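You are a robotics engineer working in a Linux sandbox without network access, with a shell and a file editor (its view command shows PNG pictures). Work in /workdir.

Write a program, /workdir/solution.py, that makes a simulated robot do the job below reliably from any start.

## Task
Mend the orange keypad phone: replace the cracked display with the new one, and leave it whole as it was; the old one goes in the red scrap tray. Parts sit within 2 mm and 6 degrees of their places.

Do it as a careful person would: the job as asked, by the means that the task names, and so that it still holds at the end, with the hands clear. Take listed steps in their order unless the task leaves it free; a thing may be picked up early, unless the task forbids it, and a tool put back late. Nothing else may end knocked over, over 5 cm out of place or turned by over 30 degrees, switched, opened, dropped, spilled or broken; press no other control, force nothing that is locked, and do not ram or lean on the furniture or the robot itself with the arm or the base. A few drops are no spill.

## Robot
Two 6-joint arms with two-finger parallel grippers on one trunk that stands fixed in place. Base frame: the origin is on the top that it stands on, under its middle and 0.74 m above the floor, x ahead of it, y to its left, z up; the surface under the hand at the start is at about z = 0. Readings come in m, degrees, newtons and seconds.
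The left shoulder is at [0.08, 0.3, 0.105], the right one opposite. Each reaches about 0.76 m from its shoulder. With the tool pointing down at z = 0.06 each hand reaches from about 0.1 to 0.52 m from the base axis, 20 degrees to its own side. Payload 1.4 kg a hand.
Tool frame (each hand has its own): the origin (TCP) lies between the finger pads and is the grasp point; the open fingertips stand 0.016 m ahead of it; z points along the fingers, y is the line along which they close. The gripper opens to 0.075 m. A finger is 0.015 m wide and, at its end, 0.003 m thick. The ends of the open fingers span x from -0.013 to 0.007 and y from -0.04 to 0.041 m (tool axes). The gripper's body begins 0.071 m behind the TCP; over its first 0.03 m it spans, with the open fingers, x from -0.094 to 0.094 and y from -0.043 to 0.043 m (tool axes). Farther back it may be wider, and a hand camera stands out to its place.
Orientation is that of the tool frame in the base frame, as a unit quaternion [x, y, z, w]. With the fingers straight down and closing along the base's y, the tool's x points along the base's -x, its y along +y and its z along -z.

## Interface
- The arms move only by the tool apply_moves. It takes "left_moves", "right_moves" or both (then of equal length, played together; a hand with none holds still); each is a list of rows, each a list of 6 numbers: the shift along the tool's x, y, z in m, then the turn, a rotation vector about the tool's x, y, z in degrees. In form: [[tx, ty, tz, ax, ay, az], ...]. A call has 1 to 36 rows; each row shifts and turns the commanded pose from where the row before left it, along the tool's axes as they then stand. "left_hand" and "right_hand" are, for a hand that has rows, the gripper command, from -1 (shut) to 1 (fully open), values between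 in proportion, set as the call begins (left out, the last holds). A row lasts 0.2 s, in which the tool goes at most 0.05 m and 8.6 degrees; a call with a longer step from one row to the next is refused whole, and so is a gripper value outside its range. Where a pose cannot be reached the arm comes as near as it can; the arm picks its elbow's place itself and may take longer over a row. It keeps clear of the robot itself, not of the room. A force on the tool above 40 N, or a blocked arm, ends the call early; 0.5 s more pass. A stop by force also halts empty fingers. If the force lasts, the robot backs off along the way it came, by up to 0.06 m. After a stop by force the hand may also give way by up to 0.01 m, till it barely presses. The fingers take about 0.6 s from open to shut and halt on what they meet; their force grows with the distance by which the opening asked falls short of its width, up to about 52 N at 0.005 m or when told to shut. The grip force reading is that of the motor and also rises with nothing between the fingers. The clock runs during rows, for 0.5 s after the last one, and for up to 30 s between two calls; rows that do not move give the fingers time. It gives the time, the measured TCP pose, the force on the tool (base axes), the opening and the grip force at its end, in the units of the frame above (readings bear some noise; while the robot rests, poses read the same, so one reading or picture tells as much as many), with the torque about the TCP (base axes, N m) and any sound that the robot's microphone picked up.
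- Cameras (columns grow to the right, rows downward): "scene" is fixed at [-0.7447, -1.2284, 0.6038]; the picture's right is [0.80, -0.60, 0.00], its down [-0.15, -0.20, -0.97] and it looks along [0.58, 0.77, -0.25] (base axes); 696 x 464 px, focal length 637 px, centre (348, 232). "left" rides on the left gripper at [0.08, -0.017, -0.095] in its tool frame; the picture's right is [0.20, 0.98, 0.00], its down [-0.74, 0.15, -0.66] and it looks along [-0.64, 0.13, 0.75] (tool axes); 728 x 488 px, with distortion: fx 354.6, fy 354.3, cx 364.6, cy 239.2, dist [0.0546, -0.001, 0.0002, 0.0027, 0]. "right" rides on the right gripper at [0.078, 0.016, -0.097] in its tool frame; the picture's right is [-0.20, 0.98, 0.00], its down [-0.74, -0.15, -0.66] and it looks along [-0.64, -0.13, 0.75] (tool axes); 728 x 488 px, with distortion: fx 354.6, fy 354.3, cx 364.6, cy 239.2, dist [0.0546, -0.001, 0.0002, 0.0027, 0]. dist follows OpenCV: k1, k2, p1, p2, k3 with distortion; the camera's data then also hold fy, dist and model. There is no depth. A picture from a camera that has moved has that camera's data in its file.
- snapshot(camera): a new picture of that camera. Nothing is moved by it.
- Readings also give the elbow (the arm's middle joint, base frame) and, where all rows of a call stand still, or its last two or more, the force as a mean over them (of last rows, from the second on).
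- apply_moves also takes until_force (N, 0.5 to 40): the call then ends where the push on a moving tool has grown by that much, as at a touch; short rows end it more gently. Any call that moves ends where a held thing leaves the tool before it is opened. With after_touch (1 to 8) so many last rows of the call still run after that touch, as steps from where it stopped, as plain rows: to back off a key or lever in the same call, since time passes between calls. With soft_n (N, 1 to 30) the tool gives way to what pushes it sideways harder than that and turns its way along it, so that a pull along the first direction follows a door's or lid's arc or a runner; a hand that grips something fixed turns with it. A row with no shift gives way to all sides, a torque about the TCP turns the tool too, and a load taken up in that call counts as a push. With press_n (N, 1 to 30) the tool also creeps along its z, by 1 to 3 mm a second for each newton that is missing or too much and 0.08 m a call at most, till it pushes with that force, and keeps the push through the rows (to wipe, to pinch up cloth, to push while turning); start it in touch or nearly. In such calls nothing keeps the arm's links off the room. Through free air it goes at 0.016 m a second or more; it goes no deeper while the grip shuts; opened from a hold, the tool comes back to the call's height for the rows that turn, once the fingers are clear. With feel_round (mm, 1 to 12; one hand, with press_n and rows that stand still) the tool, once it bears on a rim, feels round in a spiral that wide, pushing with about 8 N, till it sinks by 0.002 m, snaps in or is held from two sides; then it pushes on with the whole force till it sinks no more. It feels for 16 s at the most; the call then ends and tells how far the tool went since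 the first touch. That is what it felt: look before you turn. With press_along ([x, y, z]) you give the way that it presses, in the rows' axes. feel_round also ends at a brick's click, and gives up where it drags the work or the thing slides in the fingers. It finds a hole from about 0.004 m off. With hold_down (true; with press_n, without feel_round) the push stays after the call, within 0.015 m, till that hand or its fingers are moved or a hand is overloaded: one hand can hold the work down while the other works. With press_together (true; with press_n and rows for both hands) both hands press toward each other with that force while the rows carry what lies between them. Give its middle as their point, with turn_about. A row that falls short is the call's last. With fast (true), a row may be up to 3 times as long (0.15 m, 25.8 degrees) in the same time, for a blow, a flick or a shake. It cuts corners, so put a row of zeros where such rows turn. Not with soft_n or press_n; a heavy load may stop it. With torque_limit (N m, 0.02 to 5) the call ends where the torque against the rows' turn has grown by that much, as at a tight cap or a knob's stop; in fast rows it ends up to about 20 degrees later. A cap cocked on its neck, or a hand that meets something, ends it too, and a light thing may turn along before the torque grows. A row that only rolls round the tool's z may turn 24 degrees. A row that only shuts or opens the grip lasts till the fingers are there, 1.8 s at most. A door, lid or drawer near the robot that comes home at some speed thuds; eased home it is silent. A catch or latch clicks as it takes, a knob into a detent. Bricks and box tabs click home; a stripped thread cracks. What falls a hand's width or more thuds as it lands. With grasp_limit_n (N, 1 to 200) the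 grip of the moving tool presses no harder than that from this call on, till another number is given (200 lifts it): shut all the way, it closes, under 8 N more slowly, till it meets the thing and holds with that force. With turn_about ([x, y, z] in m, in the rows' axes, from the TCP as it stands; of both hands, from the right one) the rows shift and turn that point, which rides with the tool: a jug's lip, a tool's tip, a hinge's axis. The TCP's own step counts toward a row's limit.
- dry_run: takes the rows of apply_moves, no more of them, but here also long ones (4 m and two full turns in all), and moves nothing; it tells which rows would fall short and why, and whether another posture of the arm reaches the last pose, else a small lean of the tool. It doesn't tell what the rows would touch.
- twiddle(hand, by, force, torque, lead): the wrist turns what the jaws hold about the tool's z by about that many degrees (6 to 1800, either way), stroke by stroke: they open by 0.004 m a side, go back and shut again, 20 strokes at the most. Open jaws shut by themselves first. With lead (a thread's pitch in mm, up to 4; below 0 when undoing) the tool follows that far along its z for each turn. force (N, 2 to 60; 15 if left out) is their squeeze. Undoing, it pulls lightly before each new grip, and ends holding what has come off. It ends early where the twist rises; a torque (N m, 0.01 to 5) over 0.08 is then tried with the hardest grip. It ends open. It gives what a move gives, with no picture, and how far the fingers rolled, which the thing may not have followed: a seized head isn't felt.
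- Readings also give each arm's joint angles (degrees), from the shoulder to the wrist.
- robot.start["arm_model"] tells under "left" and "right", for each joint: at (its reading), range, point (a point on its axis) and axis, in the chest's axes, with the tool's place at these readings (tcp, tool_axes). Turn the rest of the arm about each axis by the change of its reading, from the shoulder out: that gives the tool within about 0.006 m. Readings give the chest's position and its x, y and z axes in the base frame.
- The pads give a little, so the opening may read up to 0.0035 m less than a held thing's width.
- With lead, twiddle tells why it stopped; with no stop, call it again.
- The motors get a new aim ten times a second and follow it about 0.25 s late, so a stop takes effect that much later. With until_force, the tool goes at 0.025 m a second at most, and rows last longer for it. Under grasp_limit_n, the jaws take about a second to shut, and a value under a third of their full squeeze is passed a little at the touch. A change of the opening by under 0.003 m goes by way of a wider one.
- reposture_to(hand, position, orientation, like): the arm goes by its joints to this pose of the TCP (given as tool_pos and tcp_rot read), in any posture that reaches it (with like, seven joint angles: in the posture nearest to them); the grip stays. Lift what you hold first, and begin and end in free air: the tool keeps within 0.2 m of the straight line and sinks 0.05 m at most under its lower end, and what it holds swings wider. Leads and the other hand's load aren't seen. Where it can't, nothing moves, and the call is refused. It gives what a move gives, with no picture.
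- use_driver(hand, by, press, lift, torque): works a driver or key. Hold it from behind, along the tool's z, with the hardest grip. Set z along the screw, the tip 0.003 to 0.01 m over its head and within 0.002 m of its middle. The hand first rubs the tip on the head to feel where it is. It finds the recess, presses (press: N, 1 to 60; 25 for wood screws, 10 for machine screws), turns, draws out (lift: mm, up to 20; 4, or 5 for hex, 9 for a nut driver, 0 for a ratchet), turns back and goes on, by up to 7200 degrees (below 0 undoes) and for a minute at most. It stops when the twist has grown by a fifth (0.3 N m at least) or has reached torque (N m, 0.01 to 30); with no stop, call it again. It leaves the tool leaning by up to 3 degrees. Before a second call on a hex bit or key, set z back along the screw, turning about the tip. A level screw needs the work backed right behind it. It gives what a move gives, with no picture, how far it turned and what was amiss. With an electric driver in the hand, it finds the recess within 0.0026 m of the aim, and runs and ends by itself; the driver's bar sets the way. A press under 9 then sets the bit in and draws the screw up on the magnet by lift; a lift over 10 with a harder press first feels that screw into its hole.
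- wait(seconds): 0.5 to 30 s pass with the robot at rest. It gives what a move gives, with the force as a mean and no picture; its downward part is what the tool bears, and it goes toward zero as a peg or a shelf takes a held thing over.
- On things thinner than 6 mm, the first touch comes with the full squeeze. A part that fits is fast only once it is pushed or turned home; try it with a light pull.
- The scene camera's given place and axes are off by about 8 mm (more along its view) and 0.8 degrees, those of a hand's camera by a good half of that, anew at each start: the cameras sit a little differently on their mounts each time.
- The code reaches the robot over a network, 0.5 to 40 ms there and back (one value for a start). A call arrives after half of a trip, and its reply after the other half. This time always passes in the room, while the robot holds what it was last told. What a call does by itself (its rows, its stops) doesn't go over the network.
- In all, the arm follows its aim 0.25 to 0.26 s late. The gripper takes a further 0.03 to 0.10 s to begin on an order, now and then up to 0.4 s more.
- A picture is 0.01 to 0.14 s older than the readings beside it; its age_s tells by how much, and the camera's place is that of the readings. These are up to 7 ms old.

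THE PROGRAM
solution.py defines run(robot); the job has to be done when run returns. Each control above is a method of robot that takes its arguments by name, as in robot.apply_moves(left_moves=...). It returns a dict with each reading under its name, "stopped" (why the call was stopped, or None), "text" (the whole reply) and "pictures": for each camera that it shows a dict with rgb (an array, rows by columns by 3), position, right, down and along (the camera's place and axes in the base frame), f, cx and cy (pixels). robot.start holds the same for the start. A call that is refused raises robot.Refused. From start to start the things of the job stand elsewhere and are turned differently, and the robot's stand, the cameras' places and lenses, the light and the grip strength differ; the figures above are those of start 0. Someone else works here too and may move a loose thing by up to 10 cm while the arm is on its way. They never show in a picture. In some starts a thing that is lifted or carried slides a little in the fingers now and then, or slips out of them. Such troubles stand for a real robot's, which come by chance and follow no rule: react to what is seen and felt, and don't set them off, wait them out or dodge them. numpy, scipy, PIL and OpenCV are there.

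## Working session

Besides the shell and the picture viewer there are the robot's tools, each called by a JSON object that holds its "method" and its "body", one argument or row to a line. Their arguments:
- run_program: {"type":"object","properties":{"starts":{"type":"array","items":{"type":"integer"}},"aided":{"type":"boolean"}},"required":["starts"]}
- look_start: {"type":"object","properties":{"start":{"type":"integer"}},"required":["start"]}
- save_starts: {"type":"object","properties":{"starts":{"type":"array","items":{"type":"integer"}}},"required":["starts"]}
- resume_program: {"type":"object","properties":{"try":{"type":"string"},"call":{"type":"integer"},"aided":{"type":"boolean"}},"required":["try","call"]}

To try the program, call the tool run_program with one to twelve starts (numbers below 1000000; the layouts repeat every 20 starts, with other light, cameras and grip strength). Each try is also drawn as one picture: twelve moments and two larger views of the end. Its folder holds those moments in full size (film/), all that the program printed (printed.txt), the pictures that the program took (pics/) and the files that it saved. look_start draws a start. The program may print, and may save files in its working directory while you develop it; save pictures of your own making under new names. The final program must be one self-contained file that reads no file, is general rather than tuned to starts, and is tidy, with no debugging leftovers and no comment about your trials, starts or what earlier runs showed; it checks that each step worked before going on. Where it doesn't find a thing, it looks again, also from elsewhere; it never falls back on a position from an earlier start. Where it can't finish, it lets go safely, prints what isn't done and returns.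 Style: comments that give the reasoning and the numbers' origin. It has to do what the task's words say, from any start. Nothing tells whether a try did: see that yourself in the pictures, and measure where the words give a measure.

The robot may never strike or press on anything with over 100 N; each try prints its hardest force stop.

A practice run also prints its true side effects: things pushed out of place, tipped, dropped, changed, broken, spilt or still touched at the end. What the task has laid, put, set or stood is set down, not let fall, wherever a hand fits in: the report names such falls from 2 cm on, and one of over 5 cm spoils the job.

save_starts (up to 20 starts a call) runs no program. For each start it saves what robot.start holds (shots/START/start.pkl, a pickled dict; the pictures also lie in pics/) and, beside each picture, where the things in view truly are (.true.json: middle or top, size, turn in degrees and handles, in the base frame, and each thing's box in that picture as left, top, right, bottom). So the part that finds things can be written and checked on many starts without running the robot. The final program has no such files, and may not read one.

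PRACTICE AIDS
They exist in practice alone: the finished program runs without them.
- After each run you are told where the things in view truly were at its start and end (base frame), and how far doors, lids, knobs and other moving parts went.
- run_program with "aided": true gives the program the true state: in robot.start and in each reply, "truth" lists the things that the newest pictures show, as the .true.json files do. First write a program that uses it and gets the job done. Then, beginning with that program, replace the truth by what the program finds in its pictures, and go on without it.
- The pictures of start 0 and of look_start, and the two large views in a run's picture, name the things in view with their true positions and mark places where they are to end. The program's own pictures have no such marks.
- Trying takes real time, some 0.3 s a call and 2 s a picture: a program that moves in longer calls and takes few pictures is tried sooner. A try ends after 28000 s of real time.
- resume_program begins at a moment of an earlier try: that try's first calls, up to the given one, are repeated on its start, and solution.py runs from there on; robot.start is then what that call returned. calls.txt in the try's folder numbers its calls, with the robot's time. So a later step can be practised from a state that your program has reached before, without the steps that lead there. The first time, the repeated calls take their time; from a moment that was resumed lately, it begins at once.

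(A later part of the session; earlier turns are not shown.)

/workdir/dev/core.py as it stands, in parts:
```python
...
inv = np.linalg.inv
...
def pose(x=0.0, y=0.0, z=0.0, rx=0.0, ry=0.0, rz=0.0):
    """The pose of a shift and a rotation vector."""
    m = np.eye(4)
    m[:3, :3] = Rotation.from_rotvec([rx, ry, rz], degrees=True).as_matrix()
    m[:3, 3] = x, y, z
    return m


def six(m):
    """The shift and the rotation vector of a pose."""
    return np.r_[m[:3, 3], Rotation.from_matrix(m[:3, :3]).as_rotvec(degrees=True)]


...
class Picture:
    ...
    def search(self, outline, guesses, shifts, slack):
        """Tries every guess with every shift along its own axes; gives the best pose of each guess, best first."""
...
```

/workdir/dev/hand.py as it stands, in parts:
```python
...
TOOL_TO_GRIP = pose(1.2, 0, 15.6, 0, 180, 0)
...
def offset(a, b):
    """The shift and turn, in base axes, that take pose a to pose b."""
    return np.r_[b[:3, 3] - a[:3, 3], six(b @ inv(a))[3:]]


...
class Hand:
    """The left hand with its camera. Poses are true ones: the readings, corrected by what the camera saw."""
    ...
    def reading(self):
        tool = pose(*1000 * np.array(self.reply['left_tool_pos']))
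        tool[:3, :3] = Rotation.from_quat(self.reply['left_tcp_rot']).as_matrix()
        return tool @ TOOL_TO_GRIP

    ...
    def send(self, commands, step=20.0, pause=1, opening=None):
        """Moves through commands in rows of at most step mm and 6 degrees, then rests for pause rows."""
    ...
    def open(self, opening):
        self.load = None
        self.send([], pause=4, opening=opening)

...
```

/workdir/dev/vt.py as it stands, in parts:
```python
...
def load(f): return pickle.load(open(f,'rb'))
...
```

```bash
cd /workdir; cat solution.py | tail -40; cat runs/018*/printed.txt | head -40
```

```text
    c = T['orange front cover']['centre']; h.WP = pose(1000*c[0], 1000*c[1], 0)
    h.go(h.WP@pose(-10,0,100)); P = h.snap('s1'); h.calibrate(P)
    ALL = np.vstack([PLATE, COVER, KEYS]); h.see(P, ALL, True)
    h.go(h.WP@pose(0,0,55)); h.see(h.snap('s2'), ALL)
    print('delta', h.delta)
    return h

def views(h, tag, target, specs):
    for i, (yaw, tilt, dist) in enumerate(specs):
        R = pose(rz=yaw)@pose(ry=tilt); c = inv(h.CG)[:3,3]
        d = np.array([0.40, 0.10, -0.91]); g = R.copy(); g[:3,3] = np.array(target)-R[:3,:3]@(d*dist+c)
        g = h.WP@g; q = h.arm.solve(g)
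        if q is None or (q < h.arm.limits[:,0]+3).any() or (q > h.arm.limits[:,1]-4).any() or g[2,3] < 46: print('skip', tag, i, g[:3,3], q); continue
        h.go(g, pad=1); h.snap('%s%d' % (tag, i))
def lower(h, depth=6):
    h.drive(moved(h.cmd, np.r_[0,0,-depth,0,0,0]), step=2, pad=2)
GR = np.array([-.5,1,-.5])
PCB = box(-53.5,53.5,22.47,34,GR,8.9,step=2)
DOMES = np.vstack([arc(-40.5+9*i,11*j,34.63,2.68,0,360,DARK,step=2) for i in range(4) for j in (-1,0,1)])
def cube(x0,x1,hw,z0,z1): return [(x,y,z) for x in (x0,x1) for y in (-hw,hw) for z in (z0,z1)]
DISPLAY = np.vstack([box(3.04,45.05,16.98,38.39,BRIGHT,1.5,34.49), box(9.41,43.67,15.38,38.11,DARK), box(3.56,7.66,8.85,38.39,OR,.6)])
def restore(robot, f):
    h = H.__new__(H); h.__dict__.update(pickle.load(open(f, 'rb'))); a = Arm.__new__(Arm); a.__dict__.update(h.arm); h.arm = a; h.r = robot; h.rep = robot.start; return h
def path(h, goals, **kw):
    way = [h.cmd]+[h.to_read(g) for g in goals]; h.cmd = way[-1]; way = [w@inv(TOOL_TO_GRIP) for w in way]
    h.rep = h.r.apply_moves(left_moves=[[float(v) for v in six(inv(a)@b)*[.001,.001,.001,1,1,1]] for a, b in zip(way, way[1:])], **kw)
    if h.rep['stopped'] or 'heard' in h.rep: print('  !', h.rep['stopped'], h.rep.get('heard'))
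def ramp(keys):
    out = []
    for (a, _), (b, n) in zip(keys, keys[1:]): out += [np.array(a)+(np.array(b)-np.array(a))*(i+1)/n for i in range(n)]
    return out
def run(robot):
    h = H(robot); h.drive(pose(300,300,100)); h.drive(pose(170,280,100), width=30); h.drive(pose(170,280,20))
    for z in (-4,-7,-10,-13,-16,-20):
        for n in (1,3):
            h.drive(pose(170,280,z), step=3, pad=1)
            for i in range(n-1): h.drive(h.cmd, pad=1)
            a = offset(h.reading(), h.cmd)[:3]; F = h.rep['left_wrist_force']; ex = [k for k in h.rep if not k.startswith(('left','right','chest'))]
            h.drive(pose(170,280,20), step=5, pad=1); print(z, n, 'lag', a, F, 'after', offset(h.reading(), h.cmd)[:3], ex[3:]); 
            if abs(offset(h.reading(), h.cmd)[2]) > 3: h.cmd = h.reading()
   ! None [('left hand out of reach, approached as far as the arm can', "row 3 (row 3: the arm would meet the robot's body; short by 0.018 m and 0.0 degrees)")]
   ! None [('left hand out of reach, approached as far as the arm can', "row 3 (row 3: the arm would meet the robot's body; short by 0.003 m and 0.0 degrees)")]
   ! None [('left hand out of reach, approached as far as the arm can', "row 1 (row 1: the arm would meet the robot's body; short by 0.005 m and 0.0 degrees)")]
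-4 1 lag [0. 0. 0.] [0.2, 0.8, 0.5] after [0. 0. 0.] ['pictures']
   ! None [('left hand out of reach, approached as far as the arm can', "row 1 (row 1: the arm would meet the robot's body; short by 0.003 m and 0.0 degrees)")]
   ! None [('left hand out of reach, approached as far as the arm can', "row 1 (row 1: the arm would meet the robot's body; short by 0.005 m and 0.0 degrees)")]
-4 3 lag [ 0.03 -0.03 -0.  ] [0.5, -0.3, 0.6] after [0. 0. 0.] ['pictures']
   ! None [('left hand out of reach, approached as far as the arm can', "row 2 (row 2: the arm would meet the robot's body; short by 0.003 m and 0.0 degrees)")]
   ! None [('left hand out of reach, approached as far as the arm can', "row 1 (row 1: the arm would meet the robot's body; short by 0.005 m and 0.0 degrees)")]
-7 1 lag [0. 0. 0.] [0.4, -0.1, 1.7] after [0. 0. 0.] ['pictures']
   ! None [('left hand out of reach, approached as far as the arm can', "row 3 (row 3: the arm would meet the robot's body; short by 0.003 m and 0.0 degrees)")]
   ! None [('left hand out of reach, approached as far as the arm can', "row 1 (row 1: the arm would meet the robot's body; short by 0.005 m and 0.0 degrees)")]
-7 3 lag [0. 0. 0.] [-0.2, -0.7, 0.0] after [0. 0. 0.] ['pictures']
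   ! None [('left hand out of reach, approached as far as the arm can', "row 2 (row 2: the arm would meet the robot's body; short by 0.003 m and 0.0 degrees)")]
   ! None [('left hand out of reach, approached as far as the arm can', "row 1 (row 1: the arm would meet the robot's body; short by 0.005 m and 0.0 degrees)")]
-10 1 lag [0. 0. 0.] [0.8, 0.3, -0.2] after [0. 0. 0.] ['pictures']
   ! None [('left hand out of reach, approached as far as the arm can', "row 1 (row 1: the arm would meet the robot's body; short by 0.003 m and 0.0 degrees)")]
   ! None [('left hand out of reach, approached as far as the arm can', "row 1 (row 1: the arm would meet the robot's body; short by 0.005 m and 0.0 degrees)")]
-10 3 lag [0.  0.  0.1] [-0.6, -0.3, 0.9] after [0. 0. 0.] ['pictures']
   ! None [('left hand out of reach, approached as far as the arm can', "row 1 (row 1: the arm would meet the robot's body; short by 0.003 m and 0.0 degrees)")]
   ! None [('left hand out of reach, approached as far as the arm can', "row 1 (row 1: the arm would meet the robot's body; short by 0.005 m and 0.0 degrees)")]
-13 1 lag [0. 0. 0.] [0.4, 0.4, 0.9] after [0. 0. 0.] ['pictures']
   ! None [('left hand out of reach, approached as far as the arm can', "row 3 (row 3: the arm would meet the robot's body; short by 0.003 m and 0.0 degrees)")]
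   ! None [('left hand out of reach, approached as far as the arm can', "row 1 (row 1: the arm would meet the robot's body; short by 0.005 m and 0.0 degrees)")]
-13 3 lag [0.1 0.  0. ] [0.7, -0.3, 0.0] after [0. 0. 0.] ['pictures']
   ! None [('left hand out of reach, approached as far as the arm can', "row 3 (row 3: the arm would meet the robot's body; short by 0.003 m and 0.0 degrees)")]
   ! None [('left hand out of reach, approached as far as the arm can', "row 1 (row 1: the arm would meet the robot's body; short by 0.005 m and 0.0 degrees)")]
-16 1 lag [0. 0. 0.] [0.8, -0.4, 1.5] after [0. 0. 0.] ['pictures']
   ! None [('left hand out of reach, approached as far as the arm can', "row 1 (row 1: the arm would meet the robot's body; short by 0.003 m and 0.0 degrees)")]
   ! None [('left hand out of reach, approached as far as the arm can', "row 1 (row 1: the arm would meet the robot's body; short by 0.005 m and 0.0 degrees)")]
-16 3 lag [0. 0. 0.] [0.3, 0.6, 0.1] after [0. 0. 0.] ['pictures']
   ! None [('left hand out of reach, approached as far as the arm can', "row 1 (row 1: the arm would meet the robot's body; short by 0.003 m and 0.0 degrees)")]
   ! None [('left hand out of reach, approached as far as the arm can', "row 1 (row 1: the arm would meet the robot's body; short by 0.005 m and 0.0 degrees)")]
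-20 1 lag [0. 0. 0.] [-0.1, 0.1, 1.3] after [0. 0. 0.] ['pictures']
   ! None [('left hand out of reach, approached as far as the arm can', "row 7 (row 7: the arm would meet the robot's body; short by 0.003 m and 0.0 degrees)")]
   ! None [('left hand out of reach, approached as far as the arm can', "row 1 (row 1: the arm would meet the robot's body; short by 0.005 m and 0.0 degrees)")]
-20 3 lag [0.  0.  0.1] [-0.1, -0.7, 0.2] after [0. 0. 0.] ['pictures']
```

```bash
cd /workdir; cat > dev/e2.py <<'EOF'

np.set_printoptions(precision=1, suppress=True)
def run(robot):
    h = Hand(robot); X, Y = 300, 390
    h.send([pose(X, Y, 100)], opening=30); h.send([pose(X, Y, 25)])
    print(h.reply['text'])
    for z in (-2, -5, -8, -11, -14, -18, -24):
        for n in (1, 3):
            h.send([pose(X, Y, z)], step=3)
            for i in range(n-1): h.send([h.command])
            a = offset(h.reading(), h.command)[:3]; F = h.reply['left_wrist_force']; ex = [k for k in h.reply if not k.startswith(('left','right','chest'))]
            h.send([pose(X, Y, 25)], step=5); print(z, n, 'lag', a, F, 'after', offset(h.reading(), h.command)[:3], ex)
            if abs(offset(h.reading(), h.command)[2]) > 3: h.command = h.reading()
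EOF
cat dev/core.py dev/things.py dev/hand.py dev/e2.py > solution.py
```

```text
(no output)
```

{"method": "run_program", "body": {
  "starts": [2]
}}

```text
start 2: the program ran to its end; ended at 94 s after 44 calls; force stops 0; side effects: none; picture: runs/019_start2/film.png
truly, at the start (base frame, m): new display middle [0.165, 0.096, 0.016], turned -107.0 degrees; white key mat middle [0.234, 0.188, 0.038], turned -90.0 degrees; green keypad phone body middle [0.258, 0.188, 0.031], turned -90.0 degrees; orange front cover middle [0.258, 0.188, 0.036], turned -90.0 degrees; cracked display middle [0.282, 0.188, 0.036], turned -90.0 degrees; scrap tray top [0.328, 0.038, 0.004], turned -90.0 degrees; phone rebuild leaflet middle [0.527, -0.352, 0.133], turned -90.0 degrees; keypad phone leaflet middle [0.538, 0.23, 0.133], turned -90.0 degrees; stripped grey chassis middle [0.273, -0.352, 0.027], turned -90.0 degrees; beige parts board middle [0.258, 0.348, 0.007], turned -90.0 degrees; teal logic board middle [0.313, -0.141, 0.016], turned -90.0 degrees; white parts board middle [0.273, -0.187, 0.007], turned -90.0 degrees; square camera module middle [0.259, -0.179, 0.018], turned -90.0 degrees; blue earphone socket middle [0.259, -0.131, 0.017], turned -90.0 degrees; green port board middle [0.213, -0.145, 0.016], turned -90.0 degrees; grey parts board middle [0.273, -0.517, 0.009], turned -90.0 degrees
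truly, at the end (base frame, m): new display middle [0.165, 0.096, 0.016], turned -107.0 degrees; white key mat middle [0.234, 0.188, 0.038], turned -90.0 degrees; green keypad phone body middle [0.258, 0.188, 0.031], turned -90.0 degrees; orange front cover middle [0.258, 0.188, 0.036], turned -90.0 degrees; cracked display middle [0.282, 0.188, 0.036], turned -90.0 degrees; scrap tray top [0.328, 0.038, 0.004], turned -90.0 degrees; beige parts board middle [0.258, 0.348, 0.007], turned -90.0 degrees; phone rebuild leaflet middle [0.527, -0.352, 0.133], turned -90.0 degrees; stripped grey chassis middle [0.273, -0.352, 0.027], turned -90.0 degrees; teal logic board middle [0.313, -0.141, 0.016], turned -90.0 degrees; white parts board middle [0.273, -0.187, 0.007], turned -90.0 degrees; square camera module middle [0.259, -0.179, 0.018], turned -90.0 degrees; blue earphone socket middle [0.259, -0.131, 0.017], turned -90.0 degrees; green port board middle [0.213, -0.145, 0.016], turned -90.0 degrees; grey parts board middle [0.273, -0.517, 0.009], turned -90.0 degrees; keypad phone leaflet middle [0.538, 0.23, 0.133], turned -90.0 degrees
time_s: 3.8
left_tool_pos: [0.3007, 0.3902, 0.0419]
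left_tcp_rot: [-0.002, 1.0, 0.001, 0.0]
left_wrist_force: [0.4, -0.8, 0.9]
left_moment: [0.0, 0.03, 0.01]
left_opening: 0.0305
left_grip_force: 0.0
left_joint angles: [-17.5, 8.9, 0.0, 114.2, 56.9, 90.1, -17.3]
left_elbow: [0.118, 0.318, 0.366]
right_tool_pos: [0.3972, -0.2972, 0.1211]
right_tcp_rot: [0.004, 1.0, 0.001, -0.015]
right_wrist_force: [0.2, 0.0, 0.1]
right_moment: [0.03, -0.03, 0.03]
right_opening: 0.0749
right_grip_force: 0.0
right_joint angles: [0.3, 26.3, 0.0, 73.3, 82.1, 89.9, 0.9]
right_elbow: [0.1969, -0.2989, 0.342]
left joints allow a turn about the tool's z of: [100.0, -140.0]
chest position: [-0.0, -0.0002, 0.1049]
chest axes: [[1.0, 0.0, 0.0], [0.0, 1.0, 0.0], [0.0, 0.0, 1.0]]
-2 1 lag [-0.6 -0.5 -8.6] [1.9, 0.2, 6.2] after [1.5 0.4 0.9] ['stopped', 'text', 'time_s', 'pictures']
-2 3 lag [-0.8 -0.5 -8.8] [0.9, 1.3, 7.1] after [1.4 0.  1.5] ['stopped', 'text', 'time_s', 'pictures']
-5 1 lag [  0.1  -0.4 -11.9] [2.4, 0.0, 9.0] after [ 0.7 -0.2  1.6] ['stopped', 'text', 'time_s', 'pictures']
-5 3 lag [  0.3  -0.3 -11.7] [1.3, 0.3, 8.6] after [2.7 0.9 2.1] ['stopped', 'text', 'time_s', 'pictures']
-8 1 lag [  0.1  -0.4 -14.8] [2.2, 0.5, 11.7] after [1.2 0.5 2.2] ['stopped', 'text', 'time_s', 'pictures']
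-8 3 lag [ -0.6  -0.8 -14.6] [1.5, -0.4, 11.1] after [1.5 0.2 2.4] ['stopped', 'text', 'time_s', 'pictures']
-11 1 lag [ -0.2   0.2 -17.4] [0.9, 0.9, 14.6] after [1.7 0.3 3.3] ['stopped', 'text', 'time_s', 'pictures']
-11 3 lag [ -1.7  -0.4 -17.6] [0.8, 0.5, 12.2] after [-0.8  0.3 -1. ] ['stopped', 'text', 'time_s', 'pictures']
-14 1 lag [ -1.9  -0.4 -20.5] [0.8, -0.4, 13.2] after [-0.1  0.7 -0.8] ['stopped', 'text', 'time_s', 'pictures']
-14 3 lag [ -2.   -0.4 -20.8] [2.0, 0.5, 13.2] after [-0.2  0.1 -1.4] ['stopped', 'text', 'time_s', 'pictures']
-18 1 lag [ -2.1  -0.1 -24.4] [2.1, 1.4, 16.1] after [-0.7  0.2 -0.8] ['stopped', 'text', 'time_s', 'pictures']
-18 3 lag [ -2.2  -1.2 -24.5] [2.6, 0.0, 17.8] after [-1.6 -0.1 -2. ] ['stopped', 'text', 'time_s', 'pictures']
-24 1 lag [ -1.7  -0.1 -30.2] [1.1, 1.1, 20.9] after [-1.5  0.5 -1. ] ['stopped', 'text', 'time_s', 'pictures']
-24 3 lag [ -2.1   0.  -30.5] [1.1, 1.0, 21.8] after [0.2 0.5 0.6] ['stopped', 'text', 'time_s', 'pictures']
```

```bash
cd /workdir; awk '$2>=172 && $2<=196' runs/017*/calls.txt; cat > solution.py <<'EOF'
def run(robot):
    print(robot.start['text']); print([k for k in robot.start])
EOF
```

```text
127 172.2 s apply_moves
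128 174.0 s apply_moves
129 174.0 s snapshot
130 175.2 s apply_moves
131 175.2 s snapshot
132 177.2 s apply_moves
133 178.2 s apply_moves
134 179.2 s apply_moves
135 180.1 s apply_moves
136 181.1 s apply_moves
137 182.0 s apply_moves
138 183.0 s apply_moves
139 183.9 s apply_moves
140 184.9 s apply_moves
141 185.8 s apply_moves
142 187.8 s apply_moves
143 188.7 s apply_moves
144 190.3 s apply_moves
145 191.6 s apply_moves
146 192.6 s apply_moves
147 193.5 s apply_moves
148 193.6 s snapshot
```

{"method": "resume_program", "body": {
  "try": "017_start2",
  "call": 132
}}

```text
start 2: the program ran to its end; ended at 177 s after 0 calls; force stops 0; side effects: kp keys is still touched; picture: runs/020_start2/film.png
truly, at the start (base frame, m): new display middle [0.165, 0.096, 0.016], turned -107.0 degrees; white key mat middle [0.234, 0.188, 0.038], turned -90.0 degrees; green keypad phone body middle [0.258, 0.188, 0.031], turned -90.0 degrees; orange front cover middle [0.258, 0.188, 0.036], turned -90.0 degrees; cracked display middle [0.282, 0.188, 0.036], turned -90.0 degrees; scrap tray top [0.328, 0.038, 0.004], turned -90.0 degrees; phone rebuild leaflet middle [0.527, -0.352, 0.133], turned -90.0 degrees; keypad phone leaflet middle [0.538, 0.23, 0.133], turned -90.0 degrees; stripped grey chassis middle [0.273, -0.352, 0.027], turned -90.0 degrees; beige parts board middle [0.258, 0.348, 0.007], turned -90.0 degrees; teal logic board middle [0.313, -0.141, 0.016], turned -90.0 degrees; white parts board middle [0.273, -0.187, 0.007], turned -90.0 degrees; square camera module middle [0.259, -0.179, 0.018], turned -90.0 degrees; blue earphone socket middle [0.259, -0.131, 0.017], turned -90.0 degrees; green port board middle [0.213, -0.145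, 0.016], turned -90.0 degrees; grey parts board middle [0.273, -0.517, 0.009], turned -90.0 degrees
truly, at the end (base frame, m): new display middle [0.165, 0.096, 0.016], turned -107.0 degrees; white key mat middle [0.223, 0.307, 0.023], turned -89.0 degrees; green keypad phone body middle [0.258, 0.188, 0.031], turned -90.0 degrees; steel display retainer middle [0.279, 0.188, 0.037], turned -90.0 degrees; orange front cover middle [0.24, 0.399, 0.011], turned -90.0 degrees; cracked display middle [0.282, 0.188, 0.036], turned -90.0 degrees; scrap tray top [0.328, 0.038, 0.004], turned -90.0 degrees; beige parts board middle [0.258, 0.348, 0.007], turned -90.0 degrees; phone rebuild leaflet middle [0.527, -0.352, 0.133], turned -90.0 degrees; stripped grey chassis middle [0.273, -0.352, 0.027], turned -90.0 degrees; teal logic board middle [0.313, -0.141, 0.016], turned -90.0 degrees; white parts board middle [0.273, -0.187, 0.007], turned -90.0 degrees; square camera module middle [0.259, -0.179, 0.018], turned -90.0 degrees; black spares board middle [0.165, 0.096, 0.007], turned -107.0 degrees; blue earphone socket middle [0.259, -0.131, 0.017], turned -90.0 degrees; green port board middle [0.213, -0.145, 0.016], turned -90.0 degrees
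time_s: 177.2
left_tool_pos: [0.2232, 0.3063, 0.0365]
left_tcp_rot: [-0.016, 1.0, -0.025, -0.011]
left_wrist_force: [1.3, 0.1, 0.3]
left_moment: [0.07, 0.01, 0.02]
left_opening: 0.0348
left_grip_force: 56.0
left_joint angles: [-4.4, -9.3, 0.0, 134.0, 56.7, 87.2, -2.5]
left_elbow: [0.0371, 0.2979, 0.3659]
right_tool_pos: [0.3972, -0.2974, 0.121]
right_tcp_rot: [0.005, 1.0, 0.001, -0.015]
right_wrist_force: [0.1, -0.3, -0.2]
right_moment: [0.0, 0.01, -0.01]
right_opening: 0.0749
right_grip_force: 0.1
right_joint angles: [0.3, 26.3, 0.0, 73.3, 82.1, 89.9, 0.9]
right_elbow: [0.1969, -0.2989, 0.342]
left joints allow a turn about the tool's z of: [120.0, -130.0]
chest position: [-0.0, -0.0002, 0.1049]
chest axes: [[1.0, 0.0, 0.0], [0.0, 1.0, 0.0], [0.0, 0.0, 1.0]]
['stopped', 'text', 'time_s', 'left_tool_pos', 'left_tcp_rot', 'left_wrist_force', 'left_moment', 'left_opening', 'left_grip_force', 'left_joint angles', 'left_elbow', 'right_tool_pos', 'right_tcp_rot', 'right_wrist_force', 'right_moment', 'right_opening', 'right_grip_force', 'right_joint angles', 'right_elbow', "left joints allow a turn about the tool's z of", 'chest position', 'chest axes', 'pictures', 'arm_model']
```

```bash
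cd /workdir; cat > solution.py <<'EOF'
def run(robot):
    print([l for l in robot.start['text'].split('\n') if not l.startswith(('right','chest'))])
    for i in range(2):
        r = robot.apply_moves(left_moves=[[0]*6]*2); print(r['left_tool_pos'], r['left_wrist_force'])
    r = robot.apply_moves(left_moves=[[0,0,-0.01,0,0,0]]*2); print(r['left_tool_pos'], r['left_wrist_force'])
EOF
```

```text
(no output)
```

{"method": "resume_program", "body": {
  "try": "017_start2",
  "call": 142
}}

```text
start 2: the program ran to its end; ended at 191 s after 3 calls; force stops 0; side effects: kp keys is still touched; picture: runs/021_start2/film.png
truly, at the start (base frame, m): new display middle [0.165, 0.096, 0.016], turned -107.0 degrees; white key mat middle [0.234, 0.188, 0.038], turned -90.0 degrees; green keypad phone body middle [0.258, 0.188, 0.031], turned -90.0 degrees; orange front cover middle [0.258, 0.188, 0.036], turned -90.0 degrees; cracked display middle [0.282, 0.188, 0.036], turned -90.0 degrees; scrap tray top [0.328, 0.038, 0.004], turned -90.0 degrees; phone rebuild leaflet middle [0.527, -0.352, 0.133], turned -90.0 degrees; keypad phone leaflet middle [0.538, 0.23, 0.133], turned -90.0 degrees; stripped grey chassis middle [0.273, -0.352, 0.027], turned -90.0 degrees; beige parts board middle [0.258, 0.348, 0.007], turned -90.0 degrees; teal logic board middle [0.313, -0.141, 0.016], turned -90.0 degrees; white parts board middle [0.273, -0.187, 0.007], turned -90.0 degrees; square camera module middle [0.259, -0.179, 0.018], turned -90.0 degrees; blue earphone socket middle [0.259, -0.131, 0.017], turned -90.0 degrees; green port board middle [0.213, -0.145, 0.016], turned -90.0 degrees; grey parts board middle [0.273, -0.517, 0.009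], turned -90.0 degrees
truly, at the end (base frame, m): new display middle [0.165, 0.096, 0.016], turned -107.0 degrees; white key mat middle [0.22, 0.307, 0.038], turned -89.0 degrees; green keypad phone body middle [0.258, 0.188, 0.031], turned -90.0 degrees; steel display retainer middle [0.279, 0.188, 0.037], turned -90.0 degrees; orange front cover middle [0.24, 0.399, 0.011], turned -90.0 degrees; cracked display middle [0.282, 0.188, 0.036], turned -90.0 degrees; scrap tray top [0.328, 0.038, 0.004], turned -90.0 degrees; beige parts board middle [0.258, 0.348, 0.007], turned -90.0 degrees; phone rebuild leaflet middle [0.527, -0.352, 0.133], turned -90.0 degrees; stripped grey chassis middle [0.273, -0.352, 0.027], turned -90.0 degrees; teal logic board middle [0.313, -0.141, 0.016], turned -90.0 degrees; white parts board middle [0.273, -0.187, 0.007], turned -90.0 degrees; square camera module middle [0.259, -0.179, 0.018], turned -90.0 degrees; black spares board middle [0.165, 0.096, 0.007], turned -107.0 degrees; blue earphone socket middle [0.259, -0.131, 0.017], turned -90.0 degrees; green port board middle [0.213, -0.145, 0.016], turned -90.0 degrees
['time_s: 187.8', 'left_tool_pos: [0.2238, 0.3067, 0.0348]', 'left_tcp_rot: [-0.016, 1.0, -0.025, -0.004]', 'left_wrist_force: [4.9, 0.7, 3.0]', 'left_moment: [0.0, 0.69, 0.0]', 'left_opening: 0.0348', 'left_grip_force: 56.0', 'left_joint angles: [-4.5, -9.8, 0.0, 134.7, 55.8, 87.2, -2.6]', 'left_elbow: [0.0351, 0.2979, 0.3649]', "left joints allow a turn about the tool's z of: [0.0, -130.0]"]
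[0.2238, 0.3067, 0.0348] [3.7, 0.1, 2.1]
[0.2238, 0.3067, 0.0348] [3.4, 1.0, 2.8]
[0.2192, 0.306, 0.0511] [-0.6, 0.0, -0.8]
```

```bash
cd /workdir
cat > dev/e2.py <<'EOF'

np.set_printoptions(precision=1, suppress=True)
def dry(h, poses):
    tools = [g @ inv(TOOL_TO_GRIP) for g in [h.command] + poses]
    rows = [(six(inv(a) @ b) / [1000, 1000, 1000, 1, 1, 1]).tolist() for a, b in zip(tools, tools[1:])]
    return h.robot.dry_run(left_moves=rows)
def run(robot):
    h = Hand(robot); print(h.arm.limits, h.arm.points)
    r = dry(h, [pose(300, 300, 15)]); print({k: v for k, v in r.items() if k != 'pictures'})
    r = dry(h, [pose(x, 300, 15) for x in range(250, 100, -10)]); print({k: v for k, v in r.items() if k != 'pictures'})
EOF
cat dev/core.py dev/things.py dev/hand.py dev/e2.py > solution.py
```

```text
(no output)
```

{"method": "run_program", "body": {
  "starts": [2]
}}

```text
start 2: the program ran to its end; ended at 0 s after 2 calls; force stops 0; side effects: none; picture: runs/022_start2/film.png
truly, at the start (base frame, m): new display middle [0.165, 0.096, 0.016], turned -107.0 degrees; white key mat middle [0.234, 0.188, 0.038], turned -90.0 degrees; green keypad phone body middle [0.258, 0.188, 0.031], turned -90.0 degrees; orange front cover middle [0.258, 0.188, 0.036], turned -90.0 degrees; cracked display middle [0.282, 0.188, 0.036], turned -90.0 degrees; scrap tray top [0.328, 0.038, 0.004], turned -90.0 degrees; phone rebuild leaflet middle [0.527, -0.352, 0.133], turned -90.0 degrees; keypad phone leaflet middle [0.538, 0.23, 0.133], turned -90.0 degrees; stripped grey chassis middle [0.273, -0.352, 0.027], turned -90.0 degrees; beige parts board middle [0.258, 0.348, 0.007], turned -90.0 degrees; teal logic board middle [0.313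, -0.141, 0.016], turned -90.0 degrees; white parts board middle [0.273, -0.187, 0.007], turned -90.0 degrees; square camera module middle [0.259, -0.179, 0.018], turned -90.0 degrees; blue earphone socket middle [0.259, -0.131, 0.017], turned -90.0 degrees; green port board middle [0.213, -0.145, 0.016], turned -90.0 degrees; grey parts board middle [0.273, -0.517, 0.009], turned -90.0 degrees
truly, at the end (base frame, m): new display middle [0.165, 0.096, 0.016], turned -107.0 degrees; white key mat middle [0.234, 0.188, 0.038], turned -90.0 degrees; green keypad phone body middle [0.258, 0.188, 0.031], turned -90.0 degrees; orange front cover middle [0.258, 0.188, 0.036], turned -90.0 degrees; cracked display middle [0.282, 0.188, 0.036], turned -90.0 degrees; scrap tray top [0.328, 0.038, 0.004], turned -90.0 degrees; phone rebuild leaflet middle [0.527, -0.352, 0.133], turned -90.0 degrees; keypad phone leaflet middle [0.538, 0.23, 0.133], turned -90.0 degrees; stripped grey chassis middle [0.273, -0.352, 0.027], turned -90.0 degrees; beige parts board middle [0.258, 0.348, 0.007], turned -90.0 degrees; teal logic board middle [0.313, -0.141, 0.016], turned -90.0 degrees; white parts board middle [0.273, -0.187, 0.007], turned -90.0 degrees; square camera module middle [0.259, -0.179, 0.018], turned -90.0 degrees; blue earphone socket middle [0.259, -0.131, 0.017], turned -90.0 degrees; green port board middle [0.213, -0.145, 0.016], turned -90.0 degrees; grey parts board middle [0.273, -0.517, 0.009], turned -90.0 degrees
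[[-148.  173.]
 [ -88.  118.]
 [   2.  175.]
 [ -88.   88.]
 [   2.  178.]
 [-118.  118.]] [[ 60.  299.8  64. ]
 [ 80.  299.6 104.9]
 [194.7 298.9 342.7]
 [446.5 297.1 358. ]
 [484.9 296.9 283.4]
 [444.8 297.1 248.7]]
{'stopped': None, 'text': 'every row is in reach', 'every row is in reach': ''}
{'stopped': None, 'text': "left hand would fall short: row 5, 6, 7, 8, 9, 10, 11, 12, 13, 14, 15 (row 5: the arm would meet the robot's body; short by 0.009 m and 0.0 degrees; no clear posture reaches the last pose from here)", 'left hand would fall short': "row 5, 6, 7, 8, 9, 10, 11, 12, 13, 14, 15 (row 5: the arm would meet the robot's body; short by 0.009 m and 0.0 degrees; no clear posture reaches the last pose from here)"}
```

```bash
cd /workdir; cat > dev/e2.py <<'EOF'

import re
np.set_printoptions(precision=1, suppress=True)
def dry(h, poses):
    tools = [g @ inv(TOOL_TO_GRIP) for g in [h.command] + poses]
    rows = [(six(inv(a) @ b) / [1000, 1000, 1000, 1, 1, 1]).tolist() for a, b in zip(tools, tools[1:])]
    return h.robot.dry_run(left_moves=rows)
def lim(h, y, z, yaw, pitch):
    xs = np.arange(250, 110, -4)
    r = dry(h, [pose(x, y, z, rz=yaw) @ pose(ry=pitch) for x in xs])
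    m = re.search(r'row (\d+): (.{14})', r['text'])
    return '  -' if not m else '%3d%s' % (xs[int(m[1]) - 1] + 4, '' if 'would' in m[2] else '*')
def run(robot):
    h = Hand(robot)
    ys = (100, 150, 200, 250, 300, 350, 400, 450)
    for yaw, pitch in ((0, 0), (30, 0), (-30, 0), (90, 0), (-90, 0), (0, 10), (0, -10), (0, -20)):
        print('yaw', yaw, 'pitch', pitch, ys)
        for z in (7, 15, 35, 50, 80, 115) if (yaw, pitch) == (0, 0) else (15, 35):
            print('  z', z, [lim(h, y, z, yaw, pitch) for y in ys])
EOF
cat dev/core.py dev/things.py dev/hand.py dev/e2.py > solution.py
```

```text
(no output)
```

{"method": "run_program", "body": {
  "starts": [2]
}}

```text
start 2: the program ran to its end; ended at 6 s after 160 calls; force stops 0; side effects: none; picture: runs/023_start2/film.png
truly, at the start (base frame, m): new display middle [0.165, 0.096, 0.016], turned -107.0 degrees; white key mat middle [0.234, 0.188, 0.038], turned -90.0 degrees; green keypad phone body middle [0.258, 0.188, 0.031], turned -90.0 degrees; orange front cover middle [0.258, 0.188, 0.036], turned -90.0 degrees; cracked display middle [0.282, 0.188, 0.036], turned -90.0 degrees; scrap tray top [0.328, 0.038, 0.004], turned -90.0 degrees; phone rebuild leaflet middle [0.527, -0.352, 0.133], turned -90.0 degrees; keypad phone leaflet middle [0.538, 0.23, 0.133], turned -90.0 degrees; stripped grey chassis middle [0.273, -0.352, 0.027], turned -90.0 degrees; beige parts board middle [0.258, 0.348, 0.007], turned -90.0 degrees; teal logic board middle [0.313, -0.141, 0.016], turned -90.0 degrees; white parts board middle [0.273, -0.187, 0.007], turned -90.0 degrees; square camera module middle [0.259, -0.179, 0.018], turned -90.0 degrees; blue earphone socket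 middle [0.259, -0.131, 0.017], turned -90.0 degrees; green port board middle [0.213, -0.145, 0.016], turned -90.0 degrees; grey parts board middle [0.273, -0.517, 0.009], turned -90.0 degrees
truly, at the end (base frame, m): new display middle [0.165, 0.096, 0.016], turned -107.0 degrees; white key mat middle [0.234, 0.188, 0.038], turned -90.0 degrees; green keypad phone body middle [0.258, 0.188, 0.031], turned -90.0 degrees; orange front cover middle [0.258, 0.188, 0.036], turned -90.0 degrees; cracked display middle [0.282, 0.188, 0.036], turned -90.0 degrees; scrap tray top [0.328, 0.038, 0.004], turned -90.0 degrees; phone rebuild leaflet middle [0.527, -0.352, 0.133], turned -90.0 degrees; keypad phone leaflet middle [0.538, 0.23, 0.133], turned -90.0 degrees; stripped grey chassis middle [0.273, -0.352, 0.027], turned -90.0 degrees; beige parts board middle [0.258, 0.348, 0.007], turned -90.0 degrees; teal logic board middle [0.313, -0.141, 0.016], turned -90.0 degrees; white parts board middle [0.273, -0.187, 0.007], turned -90.0 degrees; square camera module middle [0.259, -0.179, 0.018], turned -90.0 degrees; blue earphone socket middle [0.259, -0.131, 0.017], turned -90.0 degrees; green port board middle [0.213, -0.145, 0.016], turned -90.0 degrees; grey parts board middle [0.273, -0.517, 0.009], turned -90.0 degrees
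yaw 0 pitch 0 (100, 150, 200, 250, 300, 350, 400, 450)
  z 7 ['  -', '  -', '118', '158', '222', '214', '122', '  -']
  z 15 ['  -', '  -', '122', '134', '218', '210', '122', '  -']
  z 35 ['  -', '  -', '122', '134', '210', '202', '122', '  -']
  z 50 ['  -', '  -', '118', '134', '198', '190', '118', '  -']
  z 80 ['  -', '  -', '  -', '134', '166', '134', '  -', '  -']
  z 115 ['  -', '  -', '  -', '130', '130*', '130', '  -', '  -']
yaw 30 pitch 0 (100, 150, 200, 250, 300, 350, 400, 450)
  z 15 ['  -', '  -', '146', '162', '146', '194', '190', '  -']
  z 35 ['  -', '  -', '142', '162', '146', '186', '182', '  -']
yaw -30 pitch 0 (100, 150, 200, 250, 300, 350, 400, 450)
  z 15 ['  -', '  -', '  -', '214', '214', '166', '142', '  -']
  z 35 ['  -', '  -', '  -', '206', '206', '166', '142', '  -']
yaw 90 pitch 0 (100, 150, 200, 250, 300, 350, 400, 450)
  z 15 ['254*', '250*', '190', '194', '190', '174', '146', '  -']
  z 35 ['254*', '250*', '190', '190', '190', '174', '138', '  -']
yaw -90 pitch 0 (100, 150, 200, 250, 300, 350, 400, 450)
  z 15 ['  -', '  -', '150', '174', '190', '194', '190', '250*']
  z 35 ['  -', '  -', '142', '174', '190', '190', '190', '250*']
yaw 0 pitch 10 (100, 150, 200, 250, 300, 350, 400, 450)
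  z 15 ['  -', '  -', '  -', '118', '194', '190', '  -', '  -']
  z 35 ['  -', '  -', '  -', '122', '182', '174', '  -', '  -']
yaw 0 pitch -10 (100, 150, 200, 250, 300, 350, 400, 450)
  z 15 ['  -', '  -', '134', '182', '242', '234', '134', '  -']
  z 35 ['  -', '  -', '130', '142', '234', '226', '134', '  -']
yaw 0 pitch -20 (100, 150, 200, 250, 300, 350, 400, 450)
  z 15 ['  -', '118', '150', '210', '254', '254', '146', '  -']
  z 35 ['  -', '  -', '146', '198', '254', '250', '150', '  -']
```

```bash
cd /workdir; ls shots | head -30; python3 - <<'EOF'
import json,glob
for s in range(20):
    T={}
    for f in glob.glob(f'shots/{s}/pics/*.true.json'):
        d=json.load(open(f))
        for t in (d if isinstance(d,list) else d.get('things',d)):
            T[t['name']]=t
    def g(n):
        t=T.get(n)
        if not t: return '-'
        c=t.get('centre') or t.get('middle') or t.get('top'); k=[k for k in t if 'turn' in k or 'yaw' in k][0]
        return '(%d,%d,%d)'%(1000*c[0],1000*c[1],(t[k]+90+180)%360-180)
    print(s,'phone',g('orange front cover'),'new',g('new display'),'tray',g('scrap tray'),'board',g('beige parts board'),'black',g('black spares board'),'leaf',g('keypad phone leaflet'))
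print(T['new display'])
EOF
```

```text
0
1
10
11
12
13
14
15
16
17
18
19
2
3
4
5
6
7
8
9
0 phone (208,188,0) new (157,71,4) tray (278,38,0) board (208,348,0) black (157,71,4) leaf (511,150,5)
1 phone (308,338,0) new (199,208,-14) tray (361,193,168) board (308,498,0) black (199,208,-14) leaf (576,354,-6)
2 phone (258,188,0) new (165,96,-17) tray (328,38,0) board (258,348,0) black - leaf (538,230,0)
3 phone (258,288,0) new (149,200,-9) tray (328,138,0) board (258,448,0) black - leaf (529,296,7)
4 phone (308,238,0) new (193,126,10) tray (378,88,0) board (308,398,0) black - leaf (540,333,-1)
5 phone (208,238,0) new (128,148,-13) tray (278,88,0) board (208,398,0) black - leaf (451,350,1)
6 phone (308,188,0) new (248,11,21) tray (378,38,0) board (308,348,0) black - leaf -
7 phone (308,238,0) new (198,114,-4) tray (378,88,0) board (308,398,0) black (198,114,-4) leaf (551,300,-4)
8 phone (258,288,0) new (146,183,-25) tray (322,167,-109) board (258,448,0) black - leaf (549,193,4)
9 phone (308,238,0) new (262,59,-25) tray (378,88,0) board (308,398,0) black - leaf (560,252,-4)
10 phone (258,188,0) new (186,41,-28) tray (328,38,0) board (258,348,0) black - leaf (544,206,-6)
11 phone (258,188,0) new (207,-12,10) tray (328,38,0) board (258,348,0) black - leaf (521,91,-4)
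12 phone (308,188,0) new (257,83,27) tray (378,38,0) board (308,348,0) black (257,83,27) leaf (589,188,-3)
13 phone (258,188,0) new (201,46,5) tray (328,38,0) board (258,348,0) black (201,46,5) leaf (511,254,1)
14 phone (308,288,0) new (255,128,17) tray (378,138,0) board (308,448,0) black - leaf (588,349,-8)
15 phone (308,238,0) new (225,126,9) tray (378,88,0) board (308,398,0) black - leaf (598,220,6)
16 phone (258,188,0) new (149,57,-30) tray (328,38,0) board (258,348,0) black (149,57,-30) leaf (568,120,-1)
17 phone (258,288,0) new (207,83,2) tray - board (258,448,0) black (207,83,2) leaf (548,242,4)
18 phone (308,338,0) new (188,247,-8) tray (363,241,-89) board (308,498,0) black (188,247,-8) leaf (552,306,-4)
19 phone (258,288,0) new (199,172,-5) tray (323,182,19) board (258,448,0) black (199,172,-5) leaf (523,228,-1)
{'name': 'new display', 'centre': [0.199, 0.172, 0.016], 'size': [0.034, 0.042, 0.004], 'yaw': -95.0, 'tilt': 0, 'foot_top_z': [0.014, 0.018]}
```

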